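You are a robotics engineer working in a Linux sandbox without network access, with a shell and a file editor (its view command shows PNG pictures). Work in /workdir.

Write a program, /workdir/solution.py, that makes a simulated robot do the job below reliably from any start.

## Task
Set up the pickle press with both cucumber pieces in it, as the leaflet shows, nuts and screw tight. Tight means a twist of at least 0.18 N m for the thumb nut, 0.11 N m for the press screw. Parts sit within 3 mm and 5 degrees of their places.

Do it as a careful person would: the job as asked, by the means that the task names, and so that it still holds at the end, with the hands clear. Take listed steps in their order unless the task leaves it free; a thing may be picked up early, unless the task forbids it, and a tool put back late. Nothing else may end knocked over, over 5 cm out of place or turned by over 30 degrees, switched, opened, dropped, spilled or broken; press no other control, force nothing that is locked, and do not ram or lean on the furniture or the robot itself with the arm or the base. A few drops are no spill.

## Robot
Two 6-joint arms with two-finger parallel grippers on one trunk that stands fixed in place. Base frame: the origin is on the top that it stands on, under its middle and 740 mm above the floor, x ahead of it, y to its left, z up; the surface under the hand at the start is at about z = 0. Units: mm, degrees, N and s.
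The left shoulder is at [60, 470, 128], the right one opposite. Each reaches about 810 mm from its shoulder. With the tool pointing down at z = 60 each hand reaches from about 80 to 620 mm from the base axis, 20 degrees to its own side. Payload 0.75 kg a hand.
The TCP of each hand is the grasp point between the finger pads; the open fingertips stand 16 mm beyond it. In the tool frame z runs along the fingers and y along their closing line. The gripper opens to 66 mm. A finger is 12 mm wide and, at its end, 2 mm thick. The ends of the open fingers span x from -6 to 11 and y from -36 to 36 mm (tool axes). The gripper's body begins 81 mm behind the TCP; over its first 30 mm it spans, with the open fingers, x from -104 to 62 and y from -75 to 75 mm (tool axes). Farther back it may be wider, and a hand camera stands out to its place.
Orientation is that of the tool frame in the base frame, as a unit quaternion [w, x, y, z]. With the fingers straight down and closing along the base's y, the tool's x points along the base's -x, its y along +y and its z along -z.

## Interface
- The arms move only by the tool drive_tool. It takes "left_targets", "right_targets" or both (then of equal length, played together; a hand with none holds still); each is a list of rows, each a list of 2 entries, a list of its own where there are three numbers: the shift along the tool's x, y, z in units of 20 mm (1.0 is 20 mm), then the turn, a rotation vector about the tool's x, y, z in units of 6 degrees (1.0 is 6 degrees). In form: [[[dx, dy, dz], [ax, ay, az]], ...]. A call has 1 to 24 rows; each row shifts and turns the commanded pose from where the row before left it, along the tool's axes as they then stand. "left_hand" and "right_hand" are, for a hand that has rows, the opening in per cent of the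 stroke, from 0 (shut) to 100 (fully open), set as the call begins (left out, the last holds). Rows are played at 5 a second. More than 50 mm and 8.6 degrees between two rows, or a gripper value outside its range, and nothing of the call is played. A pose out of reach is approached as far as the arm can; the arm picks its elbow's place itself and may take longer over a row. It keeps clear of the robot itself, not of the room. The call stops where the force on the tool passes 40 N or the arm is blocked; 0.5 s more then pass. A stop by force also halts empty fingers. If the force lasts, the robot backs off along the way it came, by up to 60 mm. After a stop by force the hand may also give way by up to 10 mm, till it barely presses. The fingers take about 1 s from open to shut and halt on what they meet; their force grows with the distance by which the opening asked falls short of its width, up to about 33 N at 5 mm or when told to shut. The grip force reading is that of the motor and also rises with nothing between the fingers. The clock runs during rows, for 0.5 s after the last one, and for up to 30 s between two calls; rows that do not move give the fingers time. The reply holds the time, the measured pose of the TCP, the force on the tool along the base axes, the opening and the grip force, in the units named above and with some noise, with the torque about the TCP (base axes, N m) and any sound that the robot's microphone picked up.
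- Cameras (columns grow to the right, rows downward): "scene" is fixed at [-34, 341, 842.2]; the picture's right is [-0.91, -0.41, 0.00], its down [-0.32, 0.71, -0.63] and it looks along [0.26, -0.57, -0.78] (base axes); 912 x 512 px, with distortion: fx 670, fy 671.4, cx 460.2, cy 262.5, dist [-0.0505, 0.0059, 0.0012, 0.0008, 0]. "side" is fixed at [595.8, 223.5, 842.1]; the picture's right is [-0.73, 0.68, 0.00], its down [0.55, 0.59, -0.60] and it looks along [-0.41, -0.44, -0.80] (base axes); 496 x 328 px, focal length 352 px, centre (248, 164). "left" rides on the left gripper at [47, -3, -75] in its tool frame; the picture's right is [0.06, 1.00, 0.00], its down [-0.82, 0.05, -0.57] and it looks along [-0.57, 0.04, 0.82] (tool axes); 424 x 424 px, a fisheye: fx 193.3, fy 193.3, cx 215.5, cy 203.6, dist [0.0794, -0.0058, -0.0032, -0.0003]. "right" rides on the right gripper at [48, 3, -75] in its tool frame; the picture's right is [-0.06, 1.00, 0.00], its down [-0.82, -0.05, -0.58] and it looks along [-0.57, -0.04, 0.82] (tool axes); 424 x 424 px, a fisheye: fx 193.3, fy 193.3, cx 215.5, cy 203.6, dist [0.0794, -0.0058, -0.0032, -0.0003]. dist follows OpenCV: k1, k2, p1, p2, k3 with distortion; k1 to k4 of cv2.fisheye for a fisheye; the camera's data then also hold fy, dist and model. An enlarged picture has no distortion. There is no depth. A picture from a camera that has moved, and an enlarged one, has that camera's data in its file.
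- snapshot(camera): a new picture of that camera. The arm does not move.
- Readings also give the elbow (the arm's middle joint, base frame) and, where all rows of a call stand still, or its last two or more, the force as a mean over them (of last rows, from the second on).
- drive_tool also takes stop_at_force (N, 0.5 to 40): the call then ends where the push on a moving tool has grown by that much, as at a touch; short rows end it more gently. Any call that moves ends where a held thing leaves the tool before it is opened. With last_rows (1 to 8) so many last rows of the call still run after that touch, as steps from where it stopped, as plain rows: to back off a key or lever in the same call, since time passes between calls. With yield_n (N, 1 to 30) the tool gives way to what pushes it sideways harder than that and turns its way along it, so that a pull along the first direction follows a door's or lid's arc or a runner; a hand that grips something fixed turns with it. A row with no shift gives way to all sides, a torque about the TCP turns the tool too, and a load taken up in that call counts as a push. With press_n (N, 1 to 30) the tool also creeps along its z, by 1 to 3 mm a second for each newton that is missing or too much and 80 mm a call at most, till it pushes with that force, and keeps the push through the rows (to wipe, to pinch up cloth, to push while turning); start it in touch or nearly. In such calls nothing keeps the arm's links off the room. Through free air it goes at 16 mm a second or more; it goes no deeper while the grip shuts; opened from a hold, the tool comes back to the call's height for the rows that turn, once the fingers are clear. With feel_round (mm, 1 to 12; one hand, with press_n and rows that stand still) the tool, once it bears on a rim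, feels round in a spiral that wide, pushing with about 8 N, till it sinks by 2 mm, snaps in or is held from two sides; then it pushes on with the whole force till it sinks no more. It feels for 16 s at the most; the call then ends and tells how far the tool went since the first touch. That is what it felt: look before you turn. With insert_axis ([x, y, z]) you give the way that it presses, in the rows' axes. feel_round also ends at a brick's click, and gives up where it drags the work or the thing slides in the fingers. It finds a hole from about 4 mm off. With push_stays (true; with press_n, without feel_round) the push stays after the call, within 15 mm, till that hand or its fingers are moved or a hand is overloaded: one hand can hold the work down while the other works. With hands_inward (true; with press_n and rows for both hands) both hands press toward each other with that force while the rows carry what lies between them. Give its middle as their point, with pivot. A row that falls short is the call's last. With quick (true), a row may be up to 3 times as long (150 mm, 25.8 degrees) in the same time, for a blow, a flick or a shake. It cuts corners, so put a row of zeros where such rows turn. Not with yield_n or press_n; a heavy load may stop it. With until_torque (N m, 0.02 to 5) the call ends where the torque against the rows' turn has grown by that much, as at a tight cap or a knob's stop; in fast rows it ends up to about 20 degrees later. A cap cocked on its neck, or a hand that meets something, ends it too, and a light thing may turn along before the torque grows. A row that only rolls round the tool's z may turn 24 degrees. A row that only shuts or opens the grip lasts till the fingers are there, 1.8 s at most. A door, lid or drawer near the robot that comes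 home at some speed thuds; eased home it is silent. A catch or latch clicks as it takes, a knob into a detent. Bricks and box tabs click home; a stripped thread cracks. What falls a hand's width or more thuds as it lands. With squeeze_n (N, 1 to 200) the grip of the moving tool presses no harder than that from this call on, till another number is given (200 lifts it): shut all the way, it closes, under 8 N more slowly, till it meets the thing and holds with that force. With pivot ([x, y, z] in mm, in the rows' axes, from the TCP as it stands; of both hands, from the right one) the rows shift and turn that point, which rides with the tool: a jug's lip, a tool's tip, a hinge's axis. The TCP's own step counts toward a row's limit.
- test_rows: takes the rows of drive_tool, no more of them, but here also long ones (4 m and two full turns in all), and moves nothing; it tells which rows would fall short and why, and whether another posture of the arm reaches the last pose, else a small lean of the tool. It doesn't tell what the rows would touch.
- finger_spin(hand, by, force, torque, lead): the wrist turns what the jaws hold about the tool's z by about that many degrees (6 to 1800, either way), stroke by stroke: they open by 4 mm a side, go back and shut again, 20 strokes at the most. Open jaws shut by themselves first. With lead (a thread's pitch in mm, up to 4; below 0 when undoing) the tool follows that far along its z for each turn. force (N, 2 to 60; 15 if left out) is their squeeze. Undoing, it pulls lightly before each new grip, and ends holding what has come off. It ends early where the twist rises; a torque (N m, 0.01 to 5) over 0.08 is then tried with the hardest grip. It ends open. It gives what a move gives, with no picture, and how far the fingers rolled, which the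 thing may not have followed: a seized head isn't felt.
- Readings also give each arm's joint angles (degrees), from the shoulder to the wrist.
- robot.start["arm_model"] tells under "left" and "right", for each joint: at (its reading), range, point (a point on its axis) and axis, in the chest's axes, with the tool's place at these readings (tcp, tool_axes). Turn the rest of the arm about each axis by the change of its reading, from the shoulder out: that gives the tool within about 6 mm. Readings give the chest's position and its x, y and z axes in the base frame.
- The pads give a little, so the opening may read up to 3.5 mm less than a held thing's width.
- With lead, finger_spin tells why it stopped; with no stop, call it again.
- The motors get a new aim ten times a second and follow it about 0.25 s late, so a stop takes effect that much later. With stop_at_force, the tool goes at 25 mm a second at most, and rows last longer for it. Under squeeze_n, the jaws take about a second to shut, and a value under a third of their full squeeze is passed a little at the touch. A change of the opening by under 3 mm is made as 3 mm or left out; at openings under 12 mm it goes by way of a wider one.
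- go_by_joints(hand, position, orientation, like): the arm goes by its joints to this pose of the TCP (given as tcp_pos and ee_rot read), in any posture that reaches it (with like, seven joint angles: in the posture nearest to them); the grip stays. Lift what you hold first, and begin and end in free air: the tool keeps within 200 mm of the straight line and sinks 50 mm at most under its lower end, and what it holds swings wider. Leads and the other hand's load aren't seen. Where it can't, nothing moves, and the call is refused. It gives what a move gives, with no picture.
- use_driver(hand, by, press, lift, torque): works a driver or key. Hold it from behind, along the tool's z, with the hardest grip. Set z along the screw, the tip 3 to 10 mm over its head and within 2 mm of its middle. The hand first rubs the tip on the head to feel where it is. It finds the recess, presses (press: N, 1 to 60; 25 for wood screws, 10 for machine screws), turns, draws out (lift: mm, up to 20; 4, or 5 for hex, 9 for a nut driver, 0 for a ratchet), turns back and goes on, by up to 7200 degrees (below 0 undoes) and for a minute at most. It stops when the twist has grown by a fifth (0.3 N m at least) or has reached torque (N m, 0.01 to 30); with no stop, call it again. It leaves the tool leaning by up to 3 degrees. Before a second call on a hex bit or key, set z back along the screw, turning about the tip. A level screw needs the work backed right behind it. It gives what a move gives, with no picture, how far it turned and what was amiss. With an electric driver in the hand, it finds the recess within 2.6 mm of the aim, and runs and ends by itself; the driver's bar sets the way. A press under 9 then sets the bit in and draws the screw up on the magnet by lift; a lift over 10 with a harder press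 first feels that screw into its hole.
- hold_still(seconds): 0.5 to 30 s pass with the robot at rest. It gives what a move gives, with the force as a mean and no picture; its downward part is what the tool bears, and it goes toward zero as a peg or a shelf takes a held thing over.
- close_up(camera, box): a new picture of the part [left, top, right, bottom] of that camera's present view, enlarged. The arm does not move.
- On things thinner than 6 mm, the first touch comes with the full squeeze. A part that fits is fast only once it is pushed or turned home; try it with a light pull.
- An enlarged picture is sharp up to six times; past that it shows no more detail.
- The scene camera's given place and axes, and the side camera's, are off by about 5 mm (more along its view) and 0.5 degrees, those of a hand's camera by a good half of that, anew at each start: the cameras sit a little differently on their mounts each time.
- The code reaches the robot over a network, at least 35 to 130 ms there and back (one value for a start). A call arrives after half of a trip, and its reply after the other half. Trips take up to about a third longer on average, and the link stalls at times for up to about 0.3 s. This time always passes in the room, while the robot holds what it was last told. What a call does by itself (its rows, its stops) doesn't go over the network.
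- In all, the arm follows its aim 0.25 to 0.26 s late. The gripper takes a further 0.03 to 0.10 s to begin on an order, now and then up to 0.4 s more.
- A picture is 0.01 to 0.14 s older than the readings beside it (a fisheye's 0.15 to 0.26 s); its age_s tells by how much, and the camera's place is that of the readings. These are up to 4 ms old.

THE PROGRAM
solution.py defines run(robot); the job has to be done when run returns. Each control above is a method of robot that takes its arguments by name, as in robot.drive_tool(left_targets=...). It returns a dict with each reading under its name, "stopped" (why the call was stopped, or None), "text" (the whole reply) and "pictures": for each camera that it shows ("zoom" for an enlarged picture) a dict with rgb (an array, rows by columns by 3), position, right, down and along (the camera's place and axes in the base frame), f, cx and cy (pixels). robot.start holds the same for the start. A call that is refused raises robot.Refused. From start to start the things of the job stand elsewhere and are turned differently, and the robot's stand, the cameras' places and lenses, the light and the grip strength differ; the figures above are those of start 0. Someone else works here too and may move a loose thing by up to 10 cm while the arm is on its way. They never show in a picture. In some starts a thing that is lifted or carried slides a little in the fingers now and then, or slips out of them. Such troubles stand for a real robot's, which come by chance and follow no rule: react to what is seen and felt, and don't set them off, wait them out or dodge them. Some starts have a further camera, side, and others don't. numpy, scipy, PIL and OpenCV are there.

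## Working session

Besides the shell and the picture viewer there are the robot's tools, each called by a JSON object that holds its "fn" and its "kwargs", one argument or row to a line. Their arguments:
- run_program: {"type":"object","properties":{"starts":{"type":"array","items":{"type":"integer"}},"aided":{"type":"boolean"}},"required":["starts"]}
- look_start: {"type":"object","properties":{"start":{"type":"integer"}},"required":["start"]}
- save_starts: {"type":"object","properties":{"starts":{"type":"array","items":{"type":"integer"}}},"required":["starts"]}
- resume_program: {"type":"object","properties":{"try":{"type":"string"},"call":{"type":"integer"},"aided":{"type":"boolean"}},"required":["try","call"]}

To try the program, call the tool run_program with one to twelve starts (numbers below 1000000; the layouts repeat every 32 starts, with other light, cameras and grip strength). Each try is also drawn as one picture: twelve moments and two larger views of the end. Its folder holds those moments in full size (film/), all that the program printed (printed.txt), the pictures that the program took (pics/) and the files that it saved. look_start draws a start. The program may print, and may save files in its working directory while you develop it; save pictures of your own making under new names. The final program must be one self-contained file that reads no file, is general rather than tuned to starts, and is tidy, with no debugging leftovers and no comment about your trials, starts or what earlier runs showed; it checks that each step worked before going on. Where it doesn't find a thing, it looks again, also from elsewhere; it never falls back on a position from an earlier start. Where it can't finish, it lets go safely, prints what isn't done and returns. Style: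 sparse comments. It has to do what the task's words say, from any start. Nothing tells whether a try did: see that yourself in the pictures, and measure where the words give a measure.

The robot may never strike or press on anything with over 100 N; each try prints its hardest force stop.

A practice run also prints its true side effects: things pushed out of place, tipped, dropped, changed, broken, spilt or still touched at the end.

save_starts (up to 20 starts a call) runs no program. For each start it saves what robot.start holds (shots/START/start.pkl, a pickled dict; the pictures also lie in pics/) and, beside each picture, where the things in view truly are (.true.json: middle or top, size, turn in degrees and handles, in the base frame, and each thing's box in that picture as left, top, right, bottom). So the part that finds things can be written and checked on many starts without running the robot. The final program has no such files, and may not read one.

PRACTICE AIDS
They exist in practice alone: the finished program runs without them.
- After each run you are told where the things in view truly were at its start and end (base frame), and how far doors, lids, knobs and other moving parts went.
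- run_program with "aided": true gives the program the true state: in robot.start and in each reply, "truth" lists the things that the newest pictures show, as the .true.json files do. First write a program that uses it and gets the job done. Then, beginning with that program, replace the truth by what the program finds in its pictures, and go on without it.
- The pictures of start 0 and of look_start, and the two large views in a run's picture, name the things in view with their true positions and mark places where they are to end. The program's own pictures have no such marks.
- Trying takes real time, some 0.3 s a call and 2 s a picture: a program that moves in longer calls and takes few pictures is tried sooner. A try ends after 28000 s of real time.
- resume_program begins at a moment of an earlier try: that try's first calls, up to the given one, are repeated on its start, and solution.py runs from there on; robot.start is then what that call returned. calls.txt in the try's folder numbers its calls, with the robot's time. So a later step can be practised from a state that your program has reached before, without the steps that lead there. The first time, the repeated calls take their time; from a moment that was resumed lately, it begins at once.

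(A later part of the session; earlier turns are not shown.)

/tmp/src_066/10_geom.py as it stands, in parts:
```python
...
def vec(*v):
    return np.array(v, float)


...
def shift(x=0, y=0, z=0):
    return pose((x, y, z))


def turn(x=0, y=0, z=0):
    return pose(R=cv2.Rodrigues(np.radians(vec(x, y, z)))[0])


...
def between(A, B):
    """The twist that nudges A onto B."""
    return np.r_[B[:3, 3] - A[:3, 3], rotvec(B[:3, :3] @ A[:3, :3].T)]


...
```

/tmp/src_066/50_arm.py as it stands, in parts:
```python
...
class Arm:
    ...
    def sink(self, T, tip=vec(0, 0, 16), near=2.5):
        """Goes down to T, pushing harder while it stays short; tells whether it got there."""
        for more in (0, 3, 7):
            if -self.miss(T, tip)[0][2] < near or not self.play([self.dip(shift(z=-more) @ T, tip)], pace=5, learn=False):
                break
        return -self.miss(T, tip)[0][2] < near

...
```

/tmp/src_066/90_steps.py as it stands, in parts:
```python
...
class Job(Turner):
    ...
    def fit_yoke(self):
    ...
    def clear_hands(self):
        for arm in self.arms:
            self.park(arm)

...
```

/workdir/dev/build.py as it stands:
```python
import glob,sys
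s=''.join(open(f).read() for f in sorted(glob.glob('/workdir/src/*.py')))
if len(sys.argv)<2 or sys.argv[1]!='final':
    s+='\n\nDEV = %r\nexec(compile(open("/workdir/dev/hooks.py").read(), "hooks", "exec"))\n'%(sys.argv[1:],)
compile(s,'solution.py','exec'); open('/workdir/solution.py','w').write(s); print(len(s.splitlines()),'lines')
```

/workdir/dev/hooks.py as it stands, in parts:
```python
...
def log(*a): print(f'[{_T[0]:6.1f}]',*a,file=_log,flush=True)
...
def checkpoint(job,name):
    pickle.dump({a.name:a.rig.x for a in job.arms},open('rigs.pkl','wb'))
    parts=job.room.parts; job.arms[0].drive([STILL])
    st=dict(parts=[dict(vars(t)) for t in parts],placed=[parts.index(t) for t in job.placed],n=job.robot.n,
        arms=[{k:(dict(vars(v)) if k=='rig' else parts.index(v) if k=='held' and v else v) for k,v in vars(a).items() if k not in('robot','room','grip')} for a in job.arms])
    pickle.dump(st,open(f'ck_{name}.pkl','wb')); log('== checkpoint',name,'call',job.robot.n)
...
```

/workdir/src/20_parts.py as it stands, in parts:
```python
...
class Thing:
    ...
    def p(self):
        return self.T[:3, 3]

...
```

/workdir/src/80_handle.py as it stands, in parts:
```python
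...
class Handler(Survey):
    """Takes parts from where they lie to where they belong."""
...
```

```bash
cd /workdir && cat src/20_parts.py | head -120 && cat src/85_thread.py && grep -n "yoke\|lower\|check\|sink" runs/067_start168/log.txt | tail -60 | cut -c1-220
```

```text
# ---------------------------------------------------------------- the parts

BASE_TOP, SEAT_Z, SEAT_TOP, SHOULDER_Z, STUD_TOP, POST_X = 20.0, 22.0, 28.0, 92.0, 124.0, 90.0
DISH_L, DISH_W, DISH_H, DISH_WALL, DISH_FLOOR = 130.0, 85.0, 50.0, 3.0, 4.0
CUCUMBER_R, LID_H, YOKE_H, NUT_H, HUB_H, STAND_H = 15.0, 30.0, 16.0, 16.0, 4.0, 22.0
KNOB_HALF, LOBES, SCREW_TIP = 9.0, 1.4, -51.0
NUT_START, NUT_END, SCREW_START, SCREW_END = 115.0, 108.0, 154.0, 137.0
ON_EDGE = shift(z=YOKE_H / 2) @ turn(x=90)  # in the yoke: its middle, with z toward a narrow side

# Solids are upright prisms: length, width, corner radius, bottom, top, x of the middle, wall.
SOLIDS = {
    "frame": [(224, 130, 2, 0, BASE_TOP, 0, 0), (147, 102, 12, BASE_TOP, SEAT_TOP, 0, 6)]
    + [(16, 16, 8, BASE_TOP, SHOULDER_Z, x, 0) for x in (-POST_X, POST_X)]
    + [(8, 8, 4, SHOULDER_Z, STUD_TOP, x, 0) for x in (-POST_X, POST_X)],
    "dish": [(DISH_L, DISH_W, 10, 0, DISH_H, 0, DISH_WALL), (DISH_L, DISH_W, 10, 0, DISH_FLOOR, 0, 0)],
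    "cucumber": [(30, 30, 15, -50, 50, 0, 0)],
    "lid": [(118, 73, 8, 0, 8, 0, 0), (28, 28, 14, 8, LID_H, 0, 0)],
    "yoke": [(216, 34, 1, 0, YOKE_H, 0, 0)],
    "nut": [(28, 28, 14, HUB_H, NUT_H, 0, 0), (17, 17, 8.5, 0, HUB_H, 0, 0)],
    "screw": [(42, 42, 21, -KNOB_HALF, KNOB_HALF, 0, 0), (12, 12, 6, SCREW_TIP, -KNOB_HALF, 0, 0)],
    "stand": [(48, 48, 1, 0, STAND_H, 0, 0)],
    "board": [(100, 112, 1, 0, 9, 0, 0)],
    "cartridge": [(54, 54, 27, 0, 75, 0, 0)],
}


def prism_distance(P, solid):
    length, width, r, bottom, top, x, wall = solid
    a, b = np.abs(P[..., 0] - x) - length / 2 + r, np.abs(P[..., 1]) - width / 2 + r
    side = np.hypot(np.maximum(a, 0), np.maximum(b, 0)) + np.minimum(np.maximum(a, b), 0) - r
    if wall:
        side = np.abs(side + wall / 2) - wall / 2
    up = np.maximum(bottom - P[..., 2], P[..., 2] - top)
    return np.hypot(np.maximum(side, 0), np.maximum(up, 0)) + np.minimum(np.maximum(side, up), 0)


@lru_cache(maxsize=None)
def rim_points(length, width, r, step=4.0):
    """Points round a rounded rectangle, with their outward normals."""
    points, normals = [], []
    for k in range(4):
        a, b = (length / 2, width / 2) if k % 2 == 0 else (width / 2, length / 2)
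        n, m = int(2 * (b - r) / step), (int(np.clip(r / 2, 4, 7)) if r > 2.5 else 0)
        arc = (np.arange(m) + 0.5) * np.pi / 2 / max(m, 1)
        out = np.column_stack([np.cos(arc), np.sin(arc), 0 * arc])
        side = np.column_stack([np.full(n, a), ((np.arange(n) + 0.5) / max(n, 1) * 2 - 1) * (b - r), np.zeros(n)])
        R = turn(z=90 * k)
        points.append(apply(R, np.vstack([side, vec(a - r, b - r, 0) + r * out])))
        normals.append(apply(R, np.vstack([np.tile(vec(1, 0, 0), (n, 1)), out])))
    return np.vstack(points), np.vstack(normals)


# An edge is (points, tangents, outward directions, look); the look says what changes across it.

def loop(length, width, r, z, look, x=0.0):
    P, N = rim_points(length, width, r)
    return P + (x, 0, z), np.cross((0, 0, 1), N), N, look


def ring(r, z, look, x=0.0):
    return loop(2 * r, 2 * r, r, z, look, x)


def outline(eye, length, width, r, bottom, top, look):
    P, T, N, _ = loop(length, width, r, 0, look)
    near = ((eye - P) * N).sum(1) > 0
    if eye[2] < bottom:
        near = ~near
    P[:, 2] = np.where(near, bottom, top)
    return P, T, N, look


def end_arc(eye, r, z, outward, look):
    """The half of an end face's rim that is part of the outline."""
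    P, T, N, _ = ring(r, z, look)
    keep = (unit(eye - P) * N).sum(1) * np.sign((z - eye[2]) * outward) > 0.12
    return P[keep], T[keep], unit(N[keep] + (0, 0, outward)), look


def knob_rims(eye, outward):
    """At a grazing angle the knob's end face may look pale, and then its near rim shows."""
    slope = (eye[2] * outward - 8) / norm(eye[:2])
    P, T, N, look = ring(20.2, 8.3 * outward, "band")
    near = ((unit(eye - P) * N).sum(1) > 0.12) & (-0.45 < slope < (0.25 if outward > 0 else 0.05))
    rims = [(P[near], T[near], 0 * N[near] + (0, 0, outward), look)]
    return rims if -0.45 < slope < 0.05 else rims + [end_arc(eye, 20.6, 7.6 * outward, outward, "red")]


def flanks(eye, r, bottom, top, look, x=0.0):
    d = eye[:2] - (x, 0)
    z = np.linspace(bottom, top, max(3, int((top - bottom) / 2.5)) if norm(d) > 1.3 * r else 0)
    a = np.arctan2(d[1], d[0]) + np.arccos(min(1, r / (norm(d) + 1e-9))) * np.repeat([1, -1], len(z))
    N = np.column_stack([np.cos(a), np.sin(a), 0 * a])
    return r * N + np.column_stack([0 * a + x, 0 * a, np.tile(z, 2)]), np.tile(vec(0, 0, 1), (len(a), 1)), N, look


def edges_of(kind, eye):
    if kind == "frame":
        studs = [e for x in (-POST_X, POST_X)
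                 for e in (flanks(eye, 4, SHOULDER_Z + 3, STUD_TOP - 2, "steel", x), ring(3, STUD_TOP, "steel", x))]
        return [outline(eye, 224, 130, 1, 0, BASE_TOP, "wood")] + studs
    if kind == "dish":
        return [loop(DISH_L - 2.4, DISH_W - 2.4, 8.8, DISH_H - 0.8, "bead")]
    if kind == "cucumber":
        return [flanks(eye, 14.7, -48, 48, "green")] + [
            end_arc(eye, 14.7, 49.8 * s, s, "green") for s in (-1, 1)]
    if kind == "lid":
        return [outline(eye, 117.2, 72.2, 8, 0, 8, "wood"), ring(10.5, LID_H, "disc")]
    if kind == "yoke" and abs(eye[1]) > 2 * abs(eye[2] - YOKE_H / 2):
        P, T, N, look = outline(apply(inv(ON_EDGE), eye), 215.6, 15.6, 1, -17, 17, "wood")
        return [(apply(ON_EDGE, P), T @ ON_EDGE[:3, :3].T, N @ ON_EDGE[:3, :3].T, look)]
    if kind == "yoke":
        return [outline(eye, 215.6, 33.6, 1, 0, YOKE_H, "wood"), ring(6.5, YOKE_H, "hole"), ring(12, YOKE_H, "insert")] + [
            ring(4.6, YOKE_H, "hole", x) for x in (-POST_X, POST_X)]
    if kind == "nut":
        rise = unit(eye - (0, 0, NUT_H / 2))[2]
        if abs(rise) > 0.55:
            return [ring(13.85, NUT_H if rise > 0 else HUB_H, "brass"), ring(4.37, NUT_H if rise > 0 else 0.8, "bore")]


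# ---------------------------------------------------------------- turning threads

SWEEP, ROLL_STIFFNESS = 162.0, 0.19
TIGHT, LASTING = 0.32, 0.265  # twists as read, with the wrist's friction in them
PAD = vec(1.5, 0, 11)  # off the tool's axis, toward the pads' middle, or they squeeze a round part out
ON_THREAD = vec(3, 3, 1.5, 0.3, 0.3, 0.1)

# The pads' height when the part is home and its growth with the part's, the fingers' opening,
# the part's width over its flats, its pitch, its height when home, and how the arm bears down to keep the frame put.
Thread = namedtuple("Thread", "level rise opening width pitch home press")
THREADS = {"nut": Thread(NUT_END + 10.5, 0.6, 44, 25.9, 1.25, NUT_END, 0.7),
           "screw": Thread(SCREW_END, 0.9, 58, 39.4, 4.0, SCREW_END, 1.8)}


class Turner(Handler):
    """Runs a nut or screw down its thread, stroke by stroke."""

    def height(self, thing):
        """How far the part has still to go down."""
        return thing.p[2] - self.room.frame.p[2] - THREADS[thing.kind].home

    def axle(self, arm, thing, roll):
        """The hand's pose on the part, as upright as the arm can reach."""
        thread = THREADS[thing.kind]
        middle = vec(*thing.p[:2], self.room.frame.p[2] + thread.level + thread.rise * max(self.height(thing), -2))
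        for lean in range(0, 16, 2):
            T = flat(*middle, heading(middle - arm.shoulder)) @ turn(y=-lean) @ DOWN @ shift(z=-PAD[2])
            if arm.reaches(shift(z=4) @ T, 2):
                break
        return T @ turn(z=roll - arm.rig.solve(T)[5]) @ shift(-PAD[0])

    @staticmethod
    def seated(arm, thing):
        return -0.9 < arm.width - THREADS[thing.kind].width < 6

    def sight(self, arm, thing):
        """Finds the part on its thread; where it has moved, the frame has gone with it."""
        view, before = arm.look(), flat(*thing.p, 0)
        scanned = scan(view, Thing(thing.kind, before), (), 18, 1.5)
        seen = self.refit([view], thing, [(before, ON_THREAD, 4), (scanned, ON_THREAD, 3)])
        self.move_frame(shift(*(thing.p - before[:3, 3])[:2]))
        return seen

    def regrip(self, arm, thing, roll, squeeze, pull=(0, 0, 0)):
        """Opens, rolls the hand back, looks where the part is and takes it again."""
        opening, loose = THREADS[thing.kind].opening, vec(4, 4, 3.5, 4, 4, 9)
        if not arm.aim_known or (np.abs(arm.miss(self.axle(arm, thing, arm.q[5]), PAD)[0]) > loose).any():
            arm.fingers(opening)
            arm.regain_aim()
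            arm.settle(self.axle(arm, thing, arm.q[5]), loose, 3, PAD)
        arm.drive(arm.resting_rows() + [STILL] + arm.rolling_rows(roll - arm.aim[5]) + [STILL], opening)
        if not self.sight(arm, thing):
            return False
        arm.settle(self.axle(arm, thing, arm.q[5]), vec(1.5, 1.5, 2.5, 2, 2, 9), 4, PAD)
        arm.drive(arm.resting_rows() + [STILL] * 3, 0, squeeze_n=squeeze)
        return arm.drive(arm.resting_rows(THREADS[thing.kind].press, pull) + [STILL]) and self.seated(arm, thing)

    def homeward(self):
        """A pull that keeps the strokes from walking the loose frame away."""
        drift = (self.room.frame.p - self.room.home) * (1, 1, 0)
        return -unit(drift) * np.interp(norm(drift), (0, 9.5), (0, 2.7))

    def stroke(self, arm, thing):
        """One sweep of the wrist, slower near the end of the thread; tells whether it met resistance."""
        begin, pitch = arm.q[5], THREADS[thing.kind].pitch
        free = arm.drive(arm.rolling_rows(SWEEP - arm.aim[5], 14 if self.height(thing) < pitch + 1 else 23.5), until_torque=0.12)
        thing.T = shift(z=pitch * (begin - arm.q[5]) / 360) @ thing.T
        return not free

    def tighten(self, arm, thing):
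        """Turns on by small steps until the wrist feels the twist; where a weak grip slips round, a lasting one will do."""
        felt, slack = [0.0], arm.aim[5] - arm.q[5]
        while arm.aim[5] < 53 and arm.drive(arm.rolling_rows((1.5 * TIGHT - felt[-1]) / ROLL_STIFFNESS)):
            if not self.seated(arm, thing):
                break
            felt.append(max(0, arm.twist + ROLL_STIFFNESS * (arm.aim[5] - arm.q[5] - slack)) / 2)
            if felt[-1] > TIGHT:
                return True
        return np.convolve(felt, np.ones(5) / 5).max() > LASTING

    def straddle(self, arm, thing):
        """Brings the open fingers down beside a part, if it shows from above to sit on its thread."""
        self.use(arm)
        arm.travel(arm.within_reach(self.axle(arm, thing, -SWEEP) @ shift(z=-HOVER)), OPEN, still=4)
        seen, sure = self.sight(arm, thing), self.follow_frame([arm.look()])
        off = np.abs(apply(inv(self.room.frame.T), thing.p)[:2]) - (POST_X * (thing.kind == "nut"), 0)
        return seen and not (sure and norm(off) > ASTRAY) and arm.go(self.axle(arm, thing, -SWEEP), pace=15)

    def screw_down(self, arm, thing):
        """Turns the part until it is tight; tells whether it came to that."""
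        for count in range(10 * self.straddle(arm, thing)):
            if not any(self.regrip(arm, thing, -SWEEP, 12, self.homeward()) for _ in range(2)):
                break
            resisted = self.stroke(arm, thing)
            if not self.seated(arm, thing):
                break
            if resisted or count == 9:
                return any(self.regrip(arm, thing, 0, 200) for _ in range(2)) and self.tighten(arm, thing)
        return False

    def ease(self, arm, thing):
        """Undoes a tight part by half a turn, the first bit with the hardest grip."""
        thread, thing.T = THREADS[thing.kind], shift(z=-self.height(thing)) @ thing.T
        for squeeze, by in ((200, 30), (12, SWEEP)) * self.straddle(arm, thing):
            if any(self.regrip(arm, thing, 0, squeeze) for _ in range(2)):
                arm.drive(arm.rolling_rows(-by, 14))
                thing.T = shift(z=thread.pitch * by / 360) @ thing.T
        self.let_go(arm, thread.width + 2, 18)

    def fasten(self, arm, thing, place):
        """Lets go of a part at the start of its thread and runs it home; tells whether it stayed on the thread."""
        tight = False
        for tries in itertools.count():
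            self.let_go(arm, 0, 20)
            place = shift(z=thing.p[2] - (self.room.frame.T @ place)[2, 3]) @ place
            if norm(self.check(arm, thing, place, ON_THREAD)[:2]) > ASTRAY or self.height(thing) < -14:
                return False
            if tight and self.height(thing) < 4:
                return True
            if tries == 8:
                raise Failed(f"the {thing.kind} does not get tight")
            arm = self.nearer(thing)
            tight = self.screw_down(arm, thing)
1:[ 116.5] == checkpoint survey call 50
8:[ 137.2]   sink True [ 0.22 -0.44 -0.65] F [-4.9 12.4 -3.7]
9:[ 137.2]   lower #62 [-0.22  0.44  0.65  0.68  0.52 -0.03] F [-4.9 12.4 -3.7]
12:[ 141.6]   check #67 [-0.29  0.05 -0.4  -0.01  0.06 -0.07]
13:[ 142.9] == checkpoint seat_dish call 68
17:[ 165.5]   sink True [-0.15  2.13  0.89] F [-1.7 -1.8  2.1]
22:[ 178.2]   sink True [ 0.65 -0.66  3.97] F [0.9 1.4 1.8]
23:[ 180.7]   sink True [ 1.04 -0.46  1.67] F [1.4 1.5 1.5]
24:[ 180.7]   lower #85 [-1.04  0.46 -2.67  0.23  0.17  0.21] F [1.4 1.5 1.5]
36:[ 214.1]   sink True [0.36 0.75 1.45] F [-5.2 -4.8 -0.3]
37:[ 220.9]   sink False [-1.54 -1.88 -4.45] F [ 2.8  1.8 15.1]
38:[ 220.9]   lower #109 [ 1.54  1.88  3.45  0.21 -0.36 -0.61] F [ 2.8  1.8 15.1]
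47:[ 236.6] == checkpoint load_cucumbers call 121
57:[ 268.6]   sink True [0.1  0.21 0.12] F [-3.8 -5.9  0. ]
58:[ 270.2]   sink True [-0.34  0.13 -2.42] F [4.3 7.7 1. ]
59:[ 270.2]   lower #142 [ 0.34 -0.13  1.42  0.06  0.09 -0.07] F [4.3 7.7 1. ]
63:[ 274.6]   check #147 [ 0.04 -0.45  0.55  0.34 -0.01 -0.21]
64:[ 275.9] == checkpoint lay_lid call 148
65:[ 275.9] PLAN yoke [  92.29 -253.97   -0.17] right final=True cost 0.4 lean 0 G [20.  0. 19.] goal [340.9  -75.63  92.5 ] tilt 0>1
66:[ 280.5]   refit #151 True yoke [  92.42 -253.98    0.16] h74.8 t0.1 s1.00/320
69:[ 294.6]   refit #161 True yoke [341.76 -76.18 145.58] h87.6 t0.8 s0.90/219
70:[ 294.6]   inspect #161 w 33.3 off [ 1.26  0.11 -0.52 -0.28 -0.13 -0.03] yoke [341.76 -76.18 145.58] h87.6 t0.8 s0.90/219
73:[ 301.6]   sink True [-1.29  0.48 -2.98] F [-2.6 -2.8  0.9]
74:[ 309.8]   sink False [ -1.48  -1.12 -11.05] F [-1.7 -3.1 15.8]
75:[ 309.8]   lower #170 [ 1.48  1.12 10.05  0.02 -0.39 -0.04] F [-1.7 -3.1 15.8]
77:[ 314.4]   refit #175 True yoke [342.63 -75.   111.57] h87.1 t8.8 s0.67/217
78:[ 314.4]   check #175 [ 0.94 -0.18 19.54  8.29  1.66 -0.43]
79:[ 314.4] PLAN yoke [342.63 -75.   111.57] right final=True cost 0.7 lean 9 G [20.  0. 19.] goal [341.69 -74.81  92.04] tilt 9>1
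80:[ 317.5]   refit #178 True yoke [342.42 -75.43 111.5 ] h87.1 t8.7 s0.70/225
84:[ 328.4]   refit #187 True yoke [340.72 -71.88 127.52] h87.2 t16.4 s0.75/191
85:[ 328.4]   inspect #187 w 33.3 off [ -2.64   0.42   5.86  -1.47 -17.17  -0.01] yoke [340.72 -71.88 127.52] h87.2 t16.4 s0.75/191
98:  File "solution.py", line 1942, in fit_yoke
99:    self.bring(yoke, lambda: halves(self.room.frame.T @ shift(z=SHOULDER_Z)), put)
```

```bash
cd /workdir && cat > dev/x.py <<'E'
import random
rnd = random.Random(int(abs(sum(robot.start['left_tcp_pos']) * 977 + robot.start['pictures']['left']['rgb'].sum())))
for name in STEPS[:4]:
    getattr(job, name)(); checkpoint(job, name)
variant, sgn, by = rnd.choice('AB'), rnd.choice((-1, 1)), rnd.choice((-1, 1)) * rnd.uniform(0.7, 1.3)
log('INJECT', variant, sgn, by)
_lower, count = Handler.lower, [0]
def lower(s, arm, goal, entry, tol, _lower=_lower, count=count, variant=variant, sgn=sgn, by=by):
    if arm.held.kind == 'yoke' and entry > 20 and count[0] == 0:
        count[0] += 1
        goal = goal @ shift(sgn * 90) @ turn(z=by) @ shift(-sgn * 90)
        left = _lower(s, arm, goal, entry, tol)
        if variant == 'B':
            arm.sink(shift(z=-1) @ goal @ arm.grasp, vec(0, 0, 16), 3)
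            left = arm.held.p[2] - goal[2, 3]
            log('INJECT pushed', left)
            return 0 if left < 18 else left
        return left
    return _lower(s, arm, goal, entry, tol)
Handler.lower = lower
_un = Handler.unhook
def unhook(s, arm, grip, _un=_un):
    _un(s, arm, grip); log('UNHOOKED', arm.robot.n, between(s.room.frame.T, arm.held.T), arm.force, arm.width)
Handler.unhook = unhook
job.fit_yoke(); checkpoint(job, 'fit_yoke')
job.clear_hands()
E
python3 dev/build.py x
```

```text
2089 lines
```

{"fn": "run_program", "kwargs": {
  "starts": [64,65,66,67,69,70,71,72,73,74,75,76]
}}

```text
start 64: the program ran to its end; ended at 308 s after 174 calls; force stops 0; side effects: none; picture: runs/069_start64/film.png
truly, at the start (base frame, mm): enamel dish middle [412.0, 57.0, 25.0], turned 92.0 degrees; cucumber piece middle [198.0, -187.0, 15.0], turned -81.0 degrees; cucumber piece middle [219.0, -11.0, 21.0], turned -105.0 degrees; drop lid middle [370.0, -448.0, 15.0], turned 161.0 degrees; yoke bar middle [269.0, -195.0, 8.0], turned -83.0 degrees; thumb nut middle [164.0, -303.0, 8.0], turned -12.0 degrees; thumb nut middle [148.0, -366.0, 8.0], turned 79.0 degrees; press screw middle [388.0, -335.0, 21.0], turned -5.0 degrees; bamboo board middle [189.0, -3.0, 5.0], turned -105.0 degrees; press frame middle [395.0, -170.0, 62.0], turned -90.0 degrees; new cartridge middle [335.0, 250.0, 38.0], turned 90.0 degrees; screw stand middle [300.0, -348.0, 11.0], turned -90.0 degrees; leaflet middle [582.0, -160.0, 133.0], turned -92.0 degrees; lock knob middle [355.0, 420.0, 159.0], turned -90.0 degrees; sealing collar middle [355.0, 420.0, 116.0], turned -90.0 degrees
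truly, at the end (base frame, mm): enamel dish middle [394.0, -170.0, 47.0], turned 90.0 degrees; cucumber piece middle [417.0, -169.0, 41.0], turned -90.0 degrees; cucumber piece middle [369.0, -171.0, 41.0], turned -90.0 degrees; drop lid middle [394.0, -170.0, 71.0], turned -90.0 degrees; yoke bar middle [394.0, -171.0, 100.0], turned -90.0 degrees; thumb nut middle [164.0, -303.0, 8.0], turned -12.0 degrees; thumb nut middle [148.0, -366.0, 8.0], turned 79.0 degrees; press screw middle [388.0, -335.0, 21.0], turned -5.0 degrees; lock knob middle [355.0, 420.0, 159.0], turned -90.0 degrees; sealing collar middle [355.0, 420.0, 116.0], turned -90.0 degrees; filter housing middle [355.0, 420.0, 87.0], turned 90.0 degrees; stained cartridge middle [355.0, 420.0, 70.0], turned 90.0 degrees; screw stand middle [300.0, -348.0, 11.0], turned -90.0 degrees; new cartridge middle [335.0, 250.0, 38.0], turned 90.0 degrees; press frame middle [395.0, -170.0, 62.0], turned -90.0 degrees; steel tray middle [335.0, 610.0, 14.0], turned -90.0 degrees

start 65: the program ran to its end; ended at 315 s after 177 calls; force stops 0; side effects: none; picture: runs/069_start65/film.png
truly, at the start (base frame, mm): enamel dish middle [323.0, 177.0, 25.0], turned -119.0 degrees; cucumber piece middle [42.0, 169.0, 18.0], turned -164.0 degrees; cucumber piece middle [152.0, 192.0, 22.0], turned -39.0 degrees; drop lid middle [340.0, -340.0, 15.0], turned -84.0 degrees; yoke bar middle [126.0, 14.0, 8.0], turned 65.0 degrees; thumb nut middle [158.0, -370.0, 8.0], turned -143.0 degrees; thumb nut middle [13.0, -309.0, 8.0], turned -44.0 degrees; press screw middle [79.0, -168.0, 21.0], turned -45.0 degrees; leaflet middle [517.0, -62.0, 133.0], turned -91.0 degrees; new cartridge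 middle [235.0, 350.0, 38.0], turned 90.0 degrees; press frame middle [295.0, -70.0, 62.0], turned -90.0 degrees; bamboo board middle [133.0, 215.0, 5.0], turned -53.0 degrees; screw stand middle [200.0, -248.0, 11.0], turned -90.0 degrees; lock knob middle [255.0, 520.0, 159.0], turned -117.0 degrees; filter housing middle [256.0, 521.0, 87.0], turned 107.0 degrees; stained cartridge middle [255.0, 520.0, 70.0], turned 90.0 degrees
truly, at the end (base frame, mm): enamel dish middle [294.0, -70.0, 47.0], turned -90.0 degrees; cucumber piece middle [272.0, -66.0, 41.0], turned -90.0 degrees; cucumber piece middle [317.0, -72.0, 41.0], turned -90.0 degrees; drop lid middle [296.0, -70.0, 71.0], turned -90.0 degrees; yoke bar middle [295.0, -70.0, 100.0], turned 89.0 degrees; thumb nut middle [158.0, -370.0, 8.0], turned -143.0 degrees; thumb nut middle [13.0, -309.0, 8.0], turned -44.0 degrees; press screw middle [79.0, -168.0, 21.0], turned -45.0 degrees; lock knob middle [255.0, 520.0, 159.0], turned -117.0 degrees; sealing collar middle [255.0, 520.0, 116.0], turned -90.0 degrees; filter housing middle [256.0, 521.0, 87.0], turned 107.0 degrees; stained cartridge middle [255.0, 520.0, 70.0], turned 90.0 degrees; new cartridge middle [235.0, 350.0, 38.0], turned 90.0 degrees; screw stand middle [200.0, -248.0, 11.0], turned -90.0 degrees; leaflet middle [514.0, 550.0, 133.0], turned -90.0 degrees; bamboo board middle [133.0, 215.0, 5.0], turned -53.0 degrees

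start 66: the program ran to its end; ended at 174 s after 71 calls; force stops 0; side effects: press dish is still touched; picture: runs/069_start66/film.png
truly, at the start (base frame, mm): enamel dish middle [359.0, 136.0, 25.0], turned -88.0 degrees; cucumber piece middle [26.0, 130.0, 15.0], turned 152.0 degrees; cucumber piece middle [293.0, 252.0, 15.0], turned -162.0 degrees; drop lid middle [425.0, -290.0, 15.0], turned -7.0 degrees; yoke bar middle [222.0, -81.0, 8.0], turned -78.0 degrees; thumb nut middle [103.0, -110.0, 8.0], turned -40.0 degrees; thumb nut middle [233.0, -362.0, 8.0], turned -5.0 degrees; press screw middle [147.0, -254.0, 21.0], turned 162.0 degrees; press frame middle [345.0, -70.0, 62.0], turned -90.0 degrees; screw stand middle [250.0, -248.0, 11.0], turned -90.0 degrees; bamboo board middle [225.0, 145.0, 5.0], turned -90.0 degrees; leaflet middle [549.0, 14.0, 133.0], turned -86.0 degrees; new cartridge middle [285.0, 350.0, 38.0], turned 90.0 degrees; lock knob middle [305.0, 520.0, 159.0], turned -90.0 degrees; sealing collar middle [305.0, 520.0, 116.0], turned -90.0 degrees; filter housing middle [305.0, 520.0, 87.0], turned 90.0 degrees
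truly, at the end (base frame, mm): enamel dish middle [327.0, 417.0, 245.0], turned -43.0 degrees; cucumber piece middle [26.0, 130.0, 15.0], turned 152.0 degrees; cucumber piece middle [293.0, 252.0, 15.0], turned -162.0 degrees; drop lid middle [438.0, -357.0, 15.0], turned 25.0 degrees; yoke bar middle [222.0, -81.0, 8.0], turned -78.0 degrees; thumb nut middle [103.0, -110.0, 8.0], turned -40.0 degrees; thumb nut middle [233.0, -362.0, 8.0], turned -5.0 degrees; press screw middle [147.0, -254.0, 21.0], turned 162.0 degrees; lock knob middle [305.0, 520.0, 159.0], turned -90.0 degrees; sealing collar middle [305.0, 520.0, 116.0], turned -90.0 degrees; filter housing middle [305.0, 520.0, 87.0], turned 90.0 degrees; new cartridge middle [285.0, 350.0, 38.0], turned 90.0 degrees; stained cartridge middle [305.0, 520.0, 70.0], turned 90.0 degrees; bamboo board middle [225.0, 145.0, 5.0], turned -90.0 degrees; press frame middle [336.0, -222.0, 62.0], turned -88.0 degrees; screw stand middle [248.0, -249.0, 11.0], turned -89.0 degrees

start 67: the program ran to its end; ended at 383 s after 205 calls; force stops 0; side effects: press yoke is still touched; picture: runs/069_start67/film.png
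truly, at the start (base frame, mm): enamel dish middle [447.0, 219.0, 25.0], turned 10.0 degrees; cucumber piece middle [245.0, 263.0, 15.0], turned -2.0 degrees; cucumber piece middle [350.0, 109.0, 15.0], turned 171.0 degrees; drop lid middle [298.0, -360.0, 15.0], turned 17.0 degrees; yoke bar middle [235.0, -72.0, 8.0], turned -90.0 degrees; thumb nut middle [133.0, -34.0, 8.0], turned 127.0 degrees; thumb nut middle [103.0, -342.0, 8.0], turned 59.0 degrees; press screw middle [128.0, -222.0, 21.0], turned 118.0 degrees; press frame middle [345.0, -70.0, 62.0], turned -90.0 degrees; screw stand middle [250.0, -248.0, 11.0], turned -90.0 degrees; bamboo board middle [225.0, 145.0, 5.0], turned -90.0 degrees; leaflet middle [552.0, -112.0, 133.0], turned -90.0 degrees; new cartridge middle [285.0, 350.0, 38.0], turned 90.0 degrees; lock knob middle [305.0, 520.0, 159.0], turned -90.0 degrees
truly, at the end (base frame, mm): enamel dish middle [321.0, -359.0, 47.0], turned 58.0 degrees; cucumber piece middle [329.0, -357.0, 41.0], turned 58.0 degrees; cucumber piece middle [306.0, -338.0, 41.0], turned -122.0 degrees; drop lid middle [317.0, -361.0, 71.0], turned -122.0 degrees; yoke bar middle [292.0, -401.0, 293.0], turned -126.0 degrees; thumb nut middle [133.0, -34.0, 8.0], turned 127.0 degrees; thumb nut middle [103.0, -342.0, 8.0], turned 59.0 degrees; press screw middle [128.0, -222.0, 21.0], turned 118.0 degrees; press frame middle [322.0, -359.0, 62.0], turned 58.0 degrees; leaflet middle [604.0, -103.0, 133.0], turned -90.0 degrees; screw stand middle [250.0, -248.0, 11.0], turned -90.0 degrees; bamboo board middle [225.0, 145.0, 5.0], turned -90.0 degrees; new cartridge middle [285.0, 350.0, 38.0], turned 90.0 degrees

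start 69: the program ran to its end; ended at 494 s after 285 calls; force stops 0; side effects: none; picture: runs/069_start69/film.png
truly, at the start (base frame, mm): enamel dish middle [409.0, 156.0, 25.0], turned 107.0 degrees; cucumber piece middle [94.0, 45.0, 15.0], turned 126.0 degrees; cucumber piece middle [284.0, 95.0, 21.0], turned -75.0 degrees; drop lid middle [411.0, -412.0, 15.0], turned -34.0 degrees; yoke bar middle [243.0, -107.0, 8.0], turned -102.0 degrees; thumb nut middle [168.0, -105.0, 8.0], turned 65.0 degrees; thumb nut middle [80.0, -204.0, 8.0], turned -10.0 degrees; press screw middle [193.0, -330.0, 21.0], turned 123.0 degrees; press frame middle [395.0, -120.0, 62.0], turned -90.0 degrees; bamboo board middle [254.0, 87.0, 5.0], turned -75.0 degrees; screw stand middle [300.0, -298.0, 11.0], turned -90.0 degrees; new cartridge middle [335.0, 300.0, 38.0], turned 90.0 degrees; leaflet middle [609.0, -51.0, 133.0], turned -92.0 degrees; lock knob middle [355.0, 470.0, 159.0], turned -90.0 degrees; sealing collar middle [355.0, 470.0, 116.0], turned -90.0 degrees; filter housing middle [355.0, 470.0, 87.0], turned 90.0 degrees
truly, at the end (base frame, mm): enamel dish middle [395.0, -123.0, 47.0], turned 90.0 degrees; cucumber piece middle [419.0, -122.0, 41.0], turned 89.0 degrees; cucumber piece middle [371.0, -120.0, 41.0], turned 90.0 degrees; drop lid middle [395.0, -123.0, 71.0], turned 90.0 degrees; yoke bar middle [394.0, -102.0, 110.0], turned -91.0 degrees; thumb nut middle [168.0, -105.0, 8.0], turned 65.0 degrees; thumb nut middle [80.0, -204.0, 8.0], turned -10.0 degrees; press screw middle [193.0, -330.0, 21.0], turned 123.0 degrees; screw stand middle [300.0, -298.0, 11.0], turned -90.0 degrees; bamboo board middle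 [254.0, 87.0, 5.0], turned -75.0 degrees; new cartridge middle [335.0, 300.0, 38.0], turned 90.0 degrees; press frame middle [396.0, -124.0, 62.0], turned -90.0 degrees; lock knob middle [355.0, 470.0, 159.0], turned -90.0 degrees; filter housing middle [355.0, 470.0, 87.0], turned 90.0 degrees

start 70: the program ran to its end; ended at 397 s after 203 calls; force stops 1, the hardest at 40 N; side effects: press yoke is still touched; picture: runs/069_start70/film.png
truly, at the start (base frame, mm): enamel dish middle [426.0, 114.0, 25.0], turned -89.0 degrees; cucumber piece middle [201.0, 192.0, 19.0], turned 96.0 degrees; cucumber piece middle [119.0, 44.0, 15.0], turned -121.0 degrees; drop lid middle [244.0, -466.0, 15.0], turned -161.0 degrees; yoke bar middle [224.0, -151.0, 8.0], turned -90.0 degrees; thumb nut middle [161.0, -117.0, 8.0], turned 104.0 degrees; thumb nut middle [149.0, -205.0, 8.0], turned 44.0 degrees; press screw middle [82.0, -301.0, 21.0], turned 115.0 degrees; bamboo board middle [256.0, 103.0, 5.0], turned -96.0 degrees; press frame middle [345.0, -120.0, 62.0], turned -90.0 degrees; screw stand middle [250.0, -298.0, 11.0], turned -90.0 degrees; leaflet middle [547.0, -192.0, 133.0], turned -95.0 degrees; new cartridge middle [285.0, 300.0, 38.0], turned 90.0 degrees; lock knob middle [305.0, 470.0, 159.0], turned -90.0 degrees
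truly, at the end (base frame, mm): enamel dish middle [250.0, -104.0, 55.0], turned 10.0 degrees; cucumber piece middle [256.0, -112.0, 49.0], turned -170.0 degrees; cucumber piece middle [236.0, -84.0, 49.0], turned 10.0 degrees; drop lid middle [253.0, -105.0, 79.0], turned 10.0 degrees; yoke bar middle [293.0, -398.0, 267.0], turned -124.0 degrees; thumb nut middle [158.0, -120.0, 9.0], turned 105.0 degrees; thumb nut middle [145.0, -211.0, 8.0], turned 56.0 degrees; press screw middle [82.0, -301.0, 21.0], turned 115.0 degrees; leaflet middle [547.0, -192.0, 133.0], turned -95.0 degrees; press frame middle [251.0, -102.0, 70.0], turned 10.0 degrees; bamboo board middle [255.0, 103.0, 5.0], turned -96.0 degrees; screw stand middle [250.0, -298.0, 11.0], turned -90.0 degrees; new cartridge middle [285.0, 300.0, 38.0], turned 90.0 degrees

start 71: the program ran to its end; ended at 364 s after 213 calls; force stops 1, the hardest at 40 N; side effects: press yoke is still touched; picture: runs/069_start71/film.png
truly, at the start (base frame, mm): enamel dish middle [374.0, 112.0, 25.0], turned 168.0 degrees; cucumber piece middle [84.0, 113.0, 15.0], turned -48.0 degrees; cucumber piece middle [393.0, 231.0, 15.0], turned 29.0 degrees; drop lid middle [365.0, -265.0, 15.0], turned 78.0 degrees; yoke bar middle [231.0, -49.0, 8.0], turned -90.0 degrees; thumb nut middle [240.0, -388.0, 8.0], turned 120.0 degrees; thumb nut middle [358.0, -384.0, 8.0], turned 117.0 degrees; press screw middle [135.0, -154.0, 21.0], turned 85.0 degrees; press frame middle [345.0, -70.0, 62.0], turned -90.0 degrees; screw stand middle [250.0, -248.0, 11.0], turned -90.0 degrees; bamboo board middle [225.0, 145.0, 5.0], turned -90.0 degrees; leaflet middle [560.0, -54.0, 133.0],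 turned -90.0 degrees; new cartridge middle [285.0, 350.0, 38.0], turned 90.0 degrees; lock knob middle [305.0, 520.0, 159.0], turned -90.0 degrees
truly, at the end (base frame, mm): enamel dish middle [319.0, -85.0, 47.0], turned -81.0 degrees; cucumber piece middle [298.0, -91.0, 41.0], turned -81.0 degrees; cucumber piece middle [342.0, -79.0, 41.0], turned -81.0 degrees; drop lid middle [319.0, -85.0, 71.0], turned 99.0 degrees; yoke bar middle [326.0, -83.0, 151.0], turned -85.0 degrees; thumb nut middle [240.0, -388.0, 8.0], turned 120.0 degrees; thumb nut middle [358.0, -384.0, 8.0], turned 117.0 degrees; press screw middle [135.0, -154.0, 21.0], turned 85.0 degrees; press frame middle [318.0, -85.0, 62.0], turned -81.0 degrees; lock knob middle [305.0, 520.0, 159.0], turned -90.0 degrees; filter housing middle [305.0, 520.0, 87.0], turned 90.0 degrees; leaflet middle [560.0, -54.0, 133.0], turned -90.0 degrees; screw stand middle [250.0, -248.0, 11.0], turned -90.0 degrees; stained cartridge middle [305.0, 520.0, 70.0], turned 90.0 degrees; new cartridge middle [285.0, 350.0, 38.0], turned 90.0 degrees; bamboo board middle [225.0, 145.0, 5.0], turned -90.0 degrees

start 72: the program ran to its end; ended at 337 s after 196 calls; force stops 0; side effects: press yoke is still touched; press lid does not stay where it was left; press cucumber0 does not stay where it was left; press dish does not stay where it was left; press cucumber1 does not stay where it was left; picture: runs/069_start72/film.png
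truly, at the start (base frame, mm): enamel dish middle [368.0, 158.0, 25.0], turned -91.0 degrees; cucumber piece middle [146.0, -24.0, 15.0], turned -86.0 degrees; cucumber piece middle [120.0, 158.0, 21.0], turned 94.0 degrees; drop lid middle [428.0, -347.0, 15.0], turned -34.0 degrees; yoke bar middle [97.0, -253.0, 8.0], turned 75.0 degrees; thumb nut middle [329.0, -390.0, 8.0], turned -5.0 degrees; thumb nut middle [204.0, -138.0, 8.0], turned 122.0 degrees; press screw middle [228.0, -25.0, 21.0], turned -110.0 degrees; press frame middle [345.0, -70.0, 62.0], turned -90.0 degrees; leaflet middle [555.0, -53.0, 133.0], turned -90.0 degrees; screw stand middle [250.0, -248.0, 11.0], turned -90.0 degrees; bamboo board middle [124.0, 114.0, 5.0], turned -82.0 degrees; new cartridge middle [285.0, 350.0, 38.0], turned 90.0 degrees; lock knob middle [305.0, 520.0, 159.0], turned -90.0 degrees
truly, at the end (base frame, mm): enamel dish middle [350.0, -139.0, 112.0], turned -117.0 degrees; cucumber piece middle [371.0, -150.0, 105.0], turned -117.0 degrees; cucumber piece middle [334.0, -118.0, 107.0], turned 63.0 degrees; drop lid middle [351.0, -140.0, 136.0], turned 62.0 degrees; yoke bar middle [378.0, -147.0, 197.0], turned 80.0 degrees; thumb nut middle [329.0, -390.0, 8.0], turned -5.0 degrees; thumb nut middle [204.0, -138.0, 8.0], turned 122.0 degrees; press screw middle [228.0, -25.0, 21.0], turned -110.0 degrees; press frame middle [351.0, -139.0, 127.0], turned -117.0 degrees; lock knob middle [305.0, 520.0, 159.0], turned -90.0 degrees; sealing collar middle [305.0, 520.0, 116.0], turned -90.0 degrees; leaflet middle [555.0, -53.0, 133.0], turned -90.0 degrees; filter housing middle [305.0, 520.0, 87.0], turned 90.0 degrees; stained cartridge middle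 [305.0, 520.0, 70.0], turned 90.0 degrees; new cartridge middle [285.0, 350.0, 38.0], turned 90.0 degrees; screw stand middle [250.0, -248.0, 11.0], turned -90.0 degrees

start 73: the program ran to its end; ended at 377 s after 214 calls; force stops 0; side effects: press yoke is still touched; picture: runs/069_start73/film.png
truly, at the start (base frame, mm): enamel dish middle [368.0, 42.0, 25.0], turned 5.0 degrees; cucumber piece middle [184.0, -177.0, 15.0], turned -28.0 degrees; cucumber piece middle [175.0, 9.0, 21.0], turned -82.0 degrees; drop lid middle [396.0, -464.0, 15.0], turned -34.0 degrees; yoke bar middle [177.0, 172.0, 8.0], turned -1.0 degrees; thumb nut middle [231.0, -278.0, 8.0], turned 147.0 degrees; thumb nut middle [122.0, -315.0, 8.0], turned -8.0 degrees; press screw middle [239.0, -438.0, 21.0], turned 15.0 degrees; press frame middle [345.0, -170.0, 62.0], turned -90.0 degrees; new cartridge middle [285.0, 250.0, 38.0], turned 90.0 degrees; screw stand middle [250.0, -348.0, 11.0], turned -90.0 degrees; bamboo board middle [144.0, 4.0, 5.0], turned -82.0 degrees; leaflet middle [563.0, -172.0, 133.0], turned -89.0 degrees; lock knob middle [305.0, 420.0, 159.0], turned -90.0 degrees; sealing collar middle [305.0, 420.0, 116.0], turned -90.0 degrees; filter housing middle [305.0, 420.0, 87.0], turned 90.0 degrees
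truly, at the end (base frame, mm): enamel dish middle [356.0, -161.0, 47.0], turned 87.0 degrees; cucumber piece middle [380.0, -161.0, 41.0], turned -93.0 degrees; cucumber piece middle [332.0, -159.0, 41.0], turned -93.0 degrees; drop lid middle [357.0, -162.0, 71.0], turned 85.0 degrees; yoke bar middle [359.0, -162.0, 151.0], turned -92.0 degrees; thumb nut middle [231.0, -278.0, 8.0], turned 147.0 degrees; thumb nut middle [122.0, -315.0, 8.0], turned -8.0 degrees; press screw middle [239.0, -438.0, 21.0], turned 15.0 degrees; press frame middle [356.0, -161.0, 62.0], turned -92.0 degrees; leaflet middle [563.0, -172.0, 133.0], turned -89.0 degrees; bamboo board middle [185.0, 17.0, 5.0], turned -82.0 degrees; screw stand middle [250.0, -348.0, 11.0], turned -90.0 degrees; new cartridge middle [285.0, 250.0, 38.0], turned 90.0 degrees

start 74: the program ran to its end; ended at 382 s after 216 calls; force stops 0; side effects: none; picture: runs/069_start74/film.png
truly, at the start (base frame, mm): enamel dish middle [415.0, 208.0, 25.0], turned -62.0 degrees; cucumber piece middle [19.0, 128.0, 15.0], turned -78.0 degrees; cucumber piece middle [269.0, 143.0, 21.0], turned -80.0 degrees; drop lid middle [369.0, -283.0, 15.0], turned 102.0 degrees; yoke bar middle [134.0, -39.0, 8.0], turned 98.0 degrees; thumb nut middle [223.0, -184.0, 8.0], turned -98.0 degrees; thumb nut middle [277.0, -338.0, 8.0], turned 71.0 degrees; press screw middle [128.0, -345.0, 21.0], turned -29.0 degrees; screw stand middle [250.0, -248.0, 11.0], turned -90.0 degrees; bamboo board middle [264.0, 197.0, 5.0], turned -87.0 degrees; leaflet middle [546.0, -127.0, 133.0], turned -88.0 degrees; press frame middle [345.0, -70.0, 62.0], turned -90.0 degrees; new cartridge middle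 [285.0, 350.0, 38.0], turned 90.0 degrees; lock knob middle [305.0, 520.0, 159.0], turned -90.0 degrees; filter housing middle [305.0, 520.0, 87.0], turned 90.0 degrees; stained cartridge middle [305.0, 520.0, 70.0], turned 90.0 degrees
truly, at the end (base frame, mm): enamel dish middle [356.0, -66.0, 47.0], turned -101.0 degrees; cucumber piece middle [381.0, -62.0, 41.0], turned 79.0 degrees; cucumber piece middle [332.0, -61.0, 41.0], turned -101.0 degrees; drop lid middle [357.0, -66.0, 71.0], turned 79.0 degrees; yoke bar middle [355.0, -68.0, 100.0], turned 79.0 degrees; thumb nut middle [223.0, -184.0, 8.0], turned -98.0 degrees; thumb nut middle [277.0, -338.0, 8.0], turned 71.0 degrees; press screw middle [128.0, -345.0, 21.0], turned -29.0 degrees; lock knob middle [305.0, 520.0, 159.0], turned -90.0 degrees; sealing collar middle [305.0, 520.0, 116.0], turned -90.0 degrees; filter housing middle [305.0, 520.0, 87.0], turned 90.0 degrees; stained cartridge middle [305.0, 520.0, 70.0], turned 90.0 degrees; new cartridge middle [285.0, 350.0, 38.0], turned 90.0 degrees; screw stand middle [250.0, -248.0, 11.0], turned -90.0 degrees; bamboo board middle [264.0, 197.0, 5.0], turned -87.0 degrees; leaflet middle [564.0, 550.0, 133.0], turned -90.0 degrees

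start 75: the program ran to its end; ended at 438 s after 245 calls; force stops 0; side effects: none; picture: runs/069_start75/film.png
truly, at the start (base frame, mm): enamel dish middle [425.0, 82.0, 25.0], turned 32.0 degrees; cucumber piece middle [182.0, 195.0, 15.0], turned -25.0 degrees; cucumber piece middle [170.0, -117.0, 15.0], turned -89.0 degrees; drop lid middle [413.0, -368.0, 15.0], turned 155.0 degrees; yoke bar middle [137.0, -241.0, 8.0], turned -163.0 degrees; thumb nut middle [203.0, -351.0, 8.0], turned -143.0 degrees; thumb nut middle [480.0, -472.0, 8.0], turned -111.0 degrees; press screw middle [272.0, -124.0, 21.0], turned 42.0 degrees; lock knob middle [355.0, 420.0, 159.0], turned -90.0 degrees; filter housing middle [355.0, 420.0, 87.0], turned 90.0 degrees; stained cartridge middle [355.0, 420.0, 70.0], turned 90.0 degrees; leaflet middle [614.0, 450.0, 133.0], turned -90.0 degrees; steel tray middle [335.0, 610.0, 14.0], turned -90.0 degrees; new cartridge middle [335.0, 250.0, 38.0], turned 90.0 degrees; screw stand middle [300.0, -348.0, 11.0], turned -90.0 degrees; press frame middle [395.0, -170.0, 62.0], turned -90.0 degrees
truly, at the end (base frame, mm): enamel dish middle [395.0, -169.0, 47.0], turned -89.0 degrees; cucumber piece middle [370.0, -168.0, 41.0], turned -89.0 degrees; cucumber piece middle [419.0, -166.0, 41.0], turned -89.0 degrees; drop lid middle [395.0, -168.0, 71.0], turned -87.0 degrees; yoke bar middle [395.0, -169.0, 100.0], turned -90.0 degrees; thumb nut middle [203.0, -351.0, 8.0], turned -143.0 degrees; thumb nut middle [480.0, -472.0, 8.0], turned -111.0 degrees; press screw middle [272.0, -124.0, 21.0], turned 42.0 degrees; lock knob middle [355.0, 420.0, 159.0], turned -90.0 degrees; sealing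 collar middle [355.0, 420.0, 116.0], turned -90.0 degrees; filter housing middle [355.0, 420.0, 87.0], turned 90.0 degrees; stained cartridge middle [355.0, 420.0, 70.0], turned 90.0 degrees; screw stand middle [300.0, -348.0, 11.0], turned -90.0 degrees; new cartridge middle [335.0, 250.0, 38.0], turned 90.0 degrees; steel tray middle [335.0, 610.0, 14.0], turned -90.0 degrees; press frame middle [395.0, -170.0, 62.0], turned -90.0 degrees

start 76: the program ran to its end; ended at 380 s after 219 calls; force stops 0; side effects: none; picture: runs/069_start76/film.png
truly, at the start (base frame, mm): enamel dish middle [480.0, 190.0, 25.0], turned 110.0 degrees; cucumber piece middle [333.0, 109.0, 21.0], turned -83.0 degrees; cucumber piece middle [149.0, 36.0, 15.0], turned 49.0 degrees; drop lid middle [423.0, -467.0, 15.0], turned 155.0 degrees; yoke bar middle [270.0, -140.0, 8.0], turned -101.0 degrees; thumb nut middle [190.0, -467.0, 8.0], turned 66.0 degrees; thumb nut middle [187.0, -326.0, 8.0], turned -158.0 degrees; press screw middle [158.0, -88.0, 21.0], turned 14.0 degrees; bamboo board middle [331.0, 64.0, 5.0], turned -95.0 degrees; screw stand middle [300.0, -298.0, 11.0], turned -90.0 degrees; new cartridge middle [335.0, 300.0, 38.0], turned 90.0 degrees; press frame middle [395.0, -120.0, 62.0], turned -90.0 degrees; leaflet middle [594.0, -141.0, 133.0], turned -92.0 degrees; lock knob middle [355.0, 470.0, 159.0], turned -90.0 degrees; sealing collar middle [355.0, 470.0, 116.0], turned -90.0 degrees; filter housing middle [355.0, 470.0, 87.0], turned 90.0 degrees
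truly, at the end (base frame, mm): enamel dish middle [397.0, -121.0, 47.0], turned 90.0 degrees; cucumber piece middle [373.0, -119.0, 41.0], turned -90.0 degrees; cucumber piece middle [417.0, -119.0, 41.0], turned 90.0 degrees; drop lid middle [398.0, -121.0, 71.0], turned -90.0 degrees; yoke bar middle [395.0, -121.0, 100.0], turned -90.0 degrees; thumb nut middle [190.0, -467.0, 8.0], turned 66.0 degrees; thumb nut middle [187.0, -326.0, 8.0], turned -158.0 degrees; press screw middle [158.0, -88.0, 21.0], turned 14.0 degrees; lock knob middle [355.0, 470.0, 159.0], turned -90.0 degrees; sealing collar middle [355.0, 470.0, 116.0], turned -90.0 degrees; filter housing middle [355.0, 470.0, 87.0], turned 90.0 degrees; stained cartridge middle [355.0, 470.0, 70.0], turned 90.0 degrees; new cartridge middle [335.0, 300.0, 38.0], turned 90.0 degrees; screw stand middle [300.0, -298.0, 11.0], turned -90.0 degrees; leaflet middle [614.0, 500.0, 133.0], turned -90.0 degrees; steel tray middle [335.0, 660.0, 14.0], turned -90.0 degrees
```

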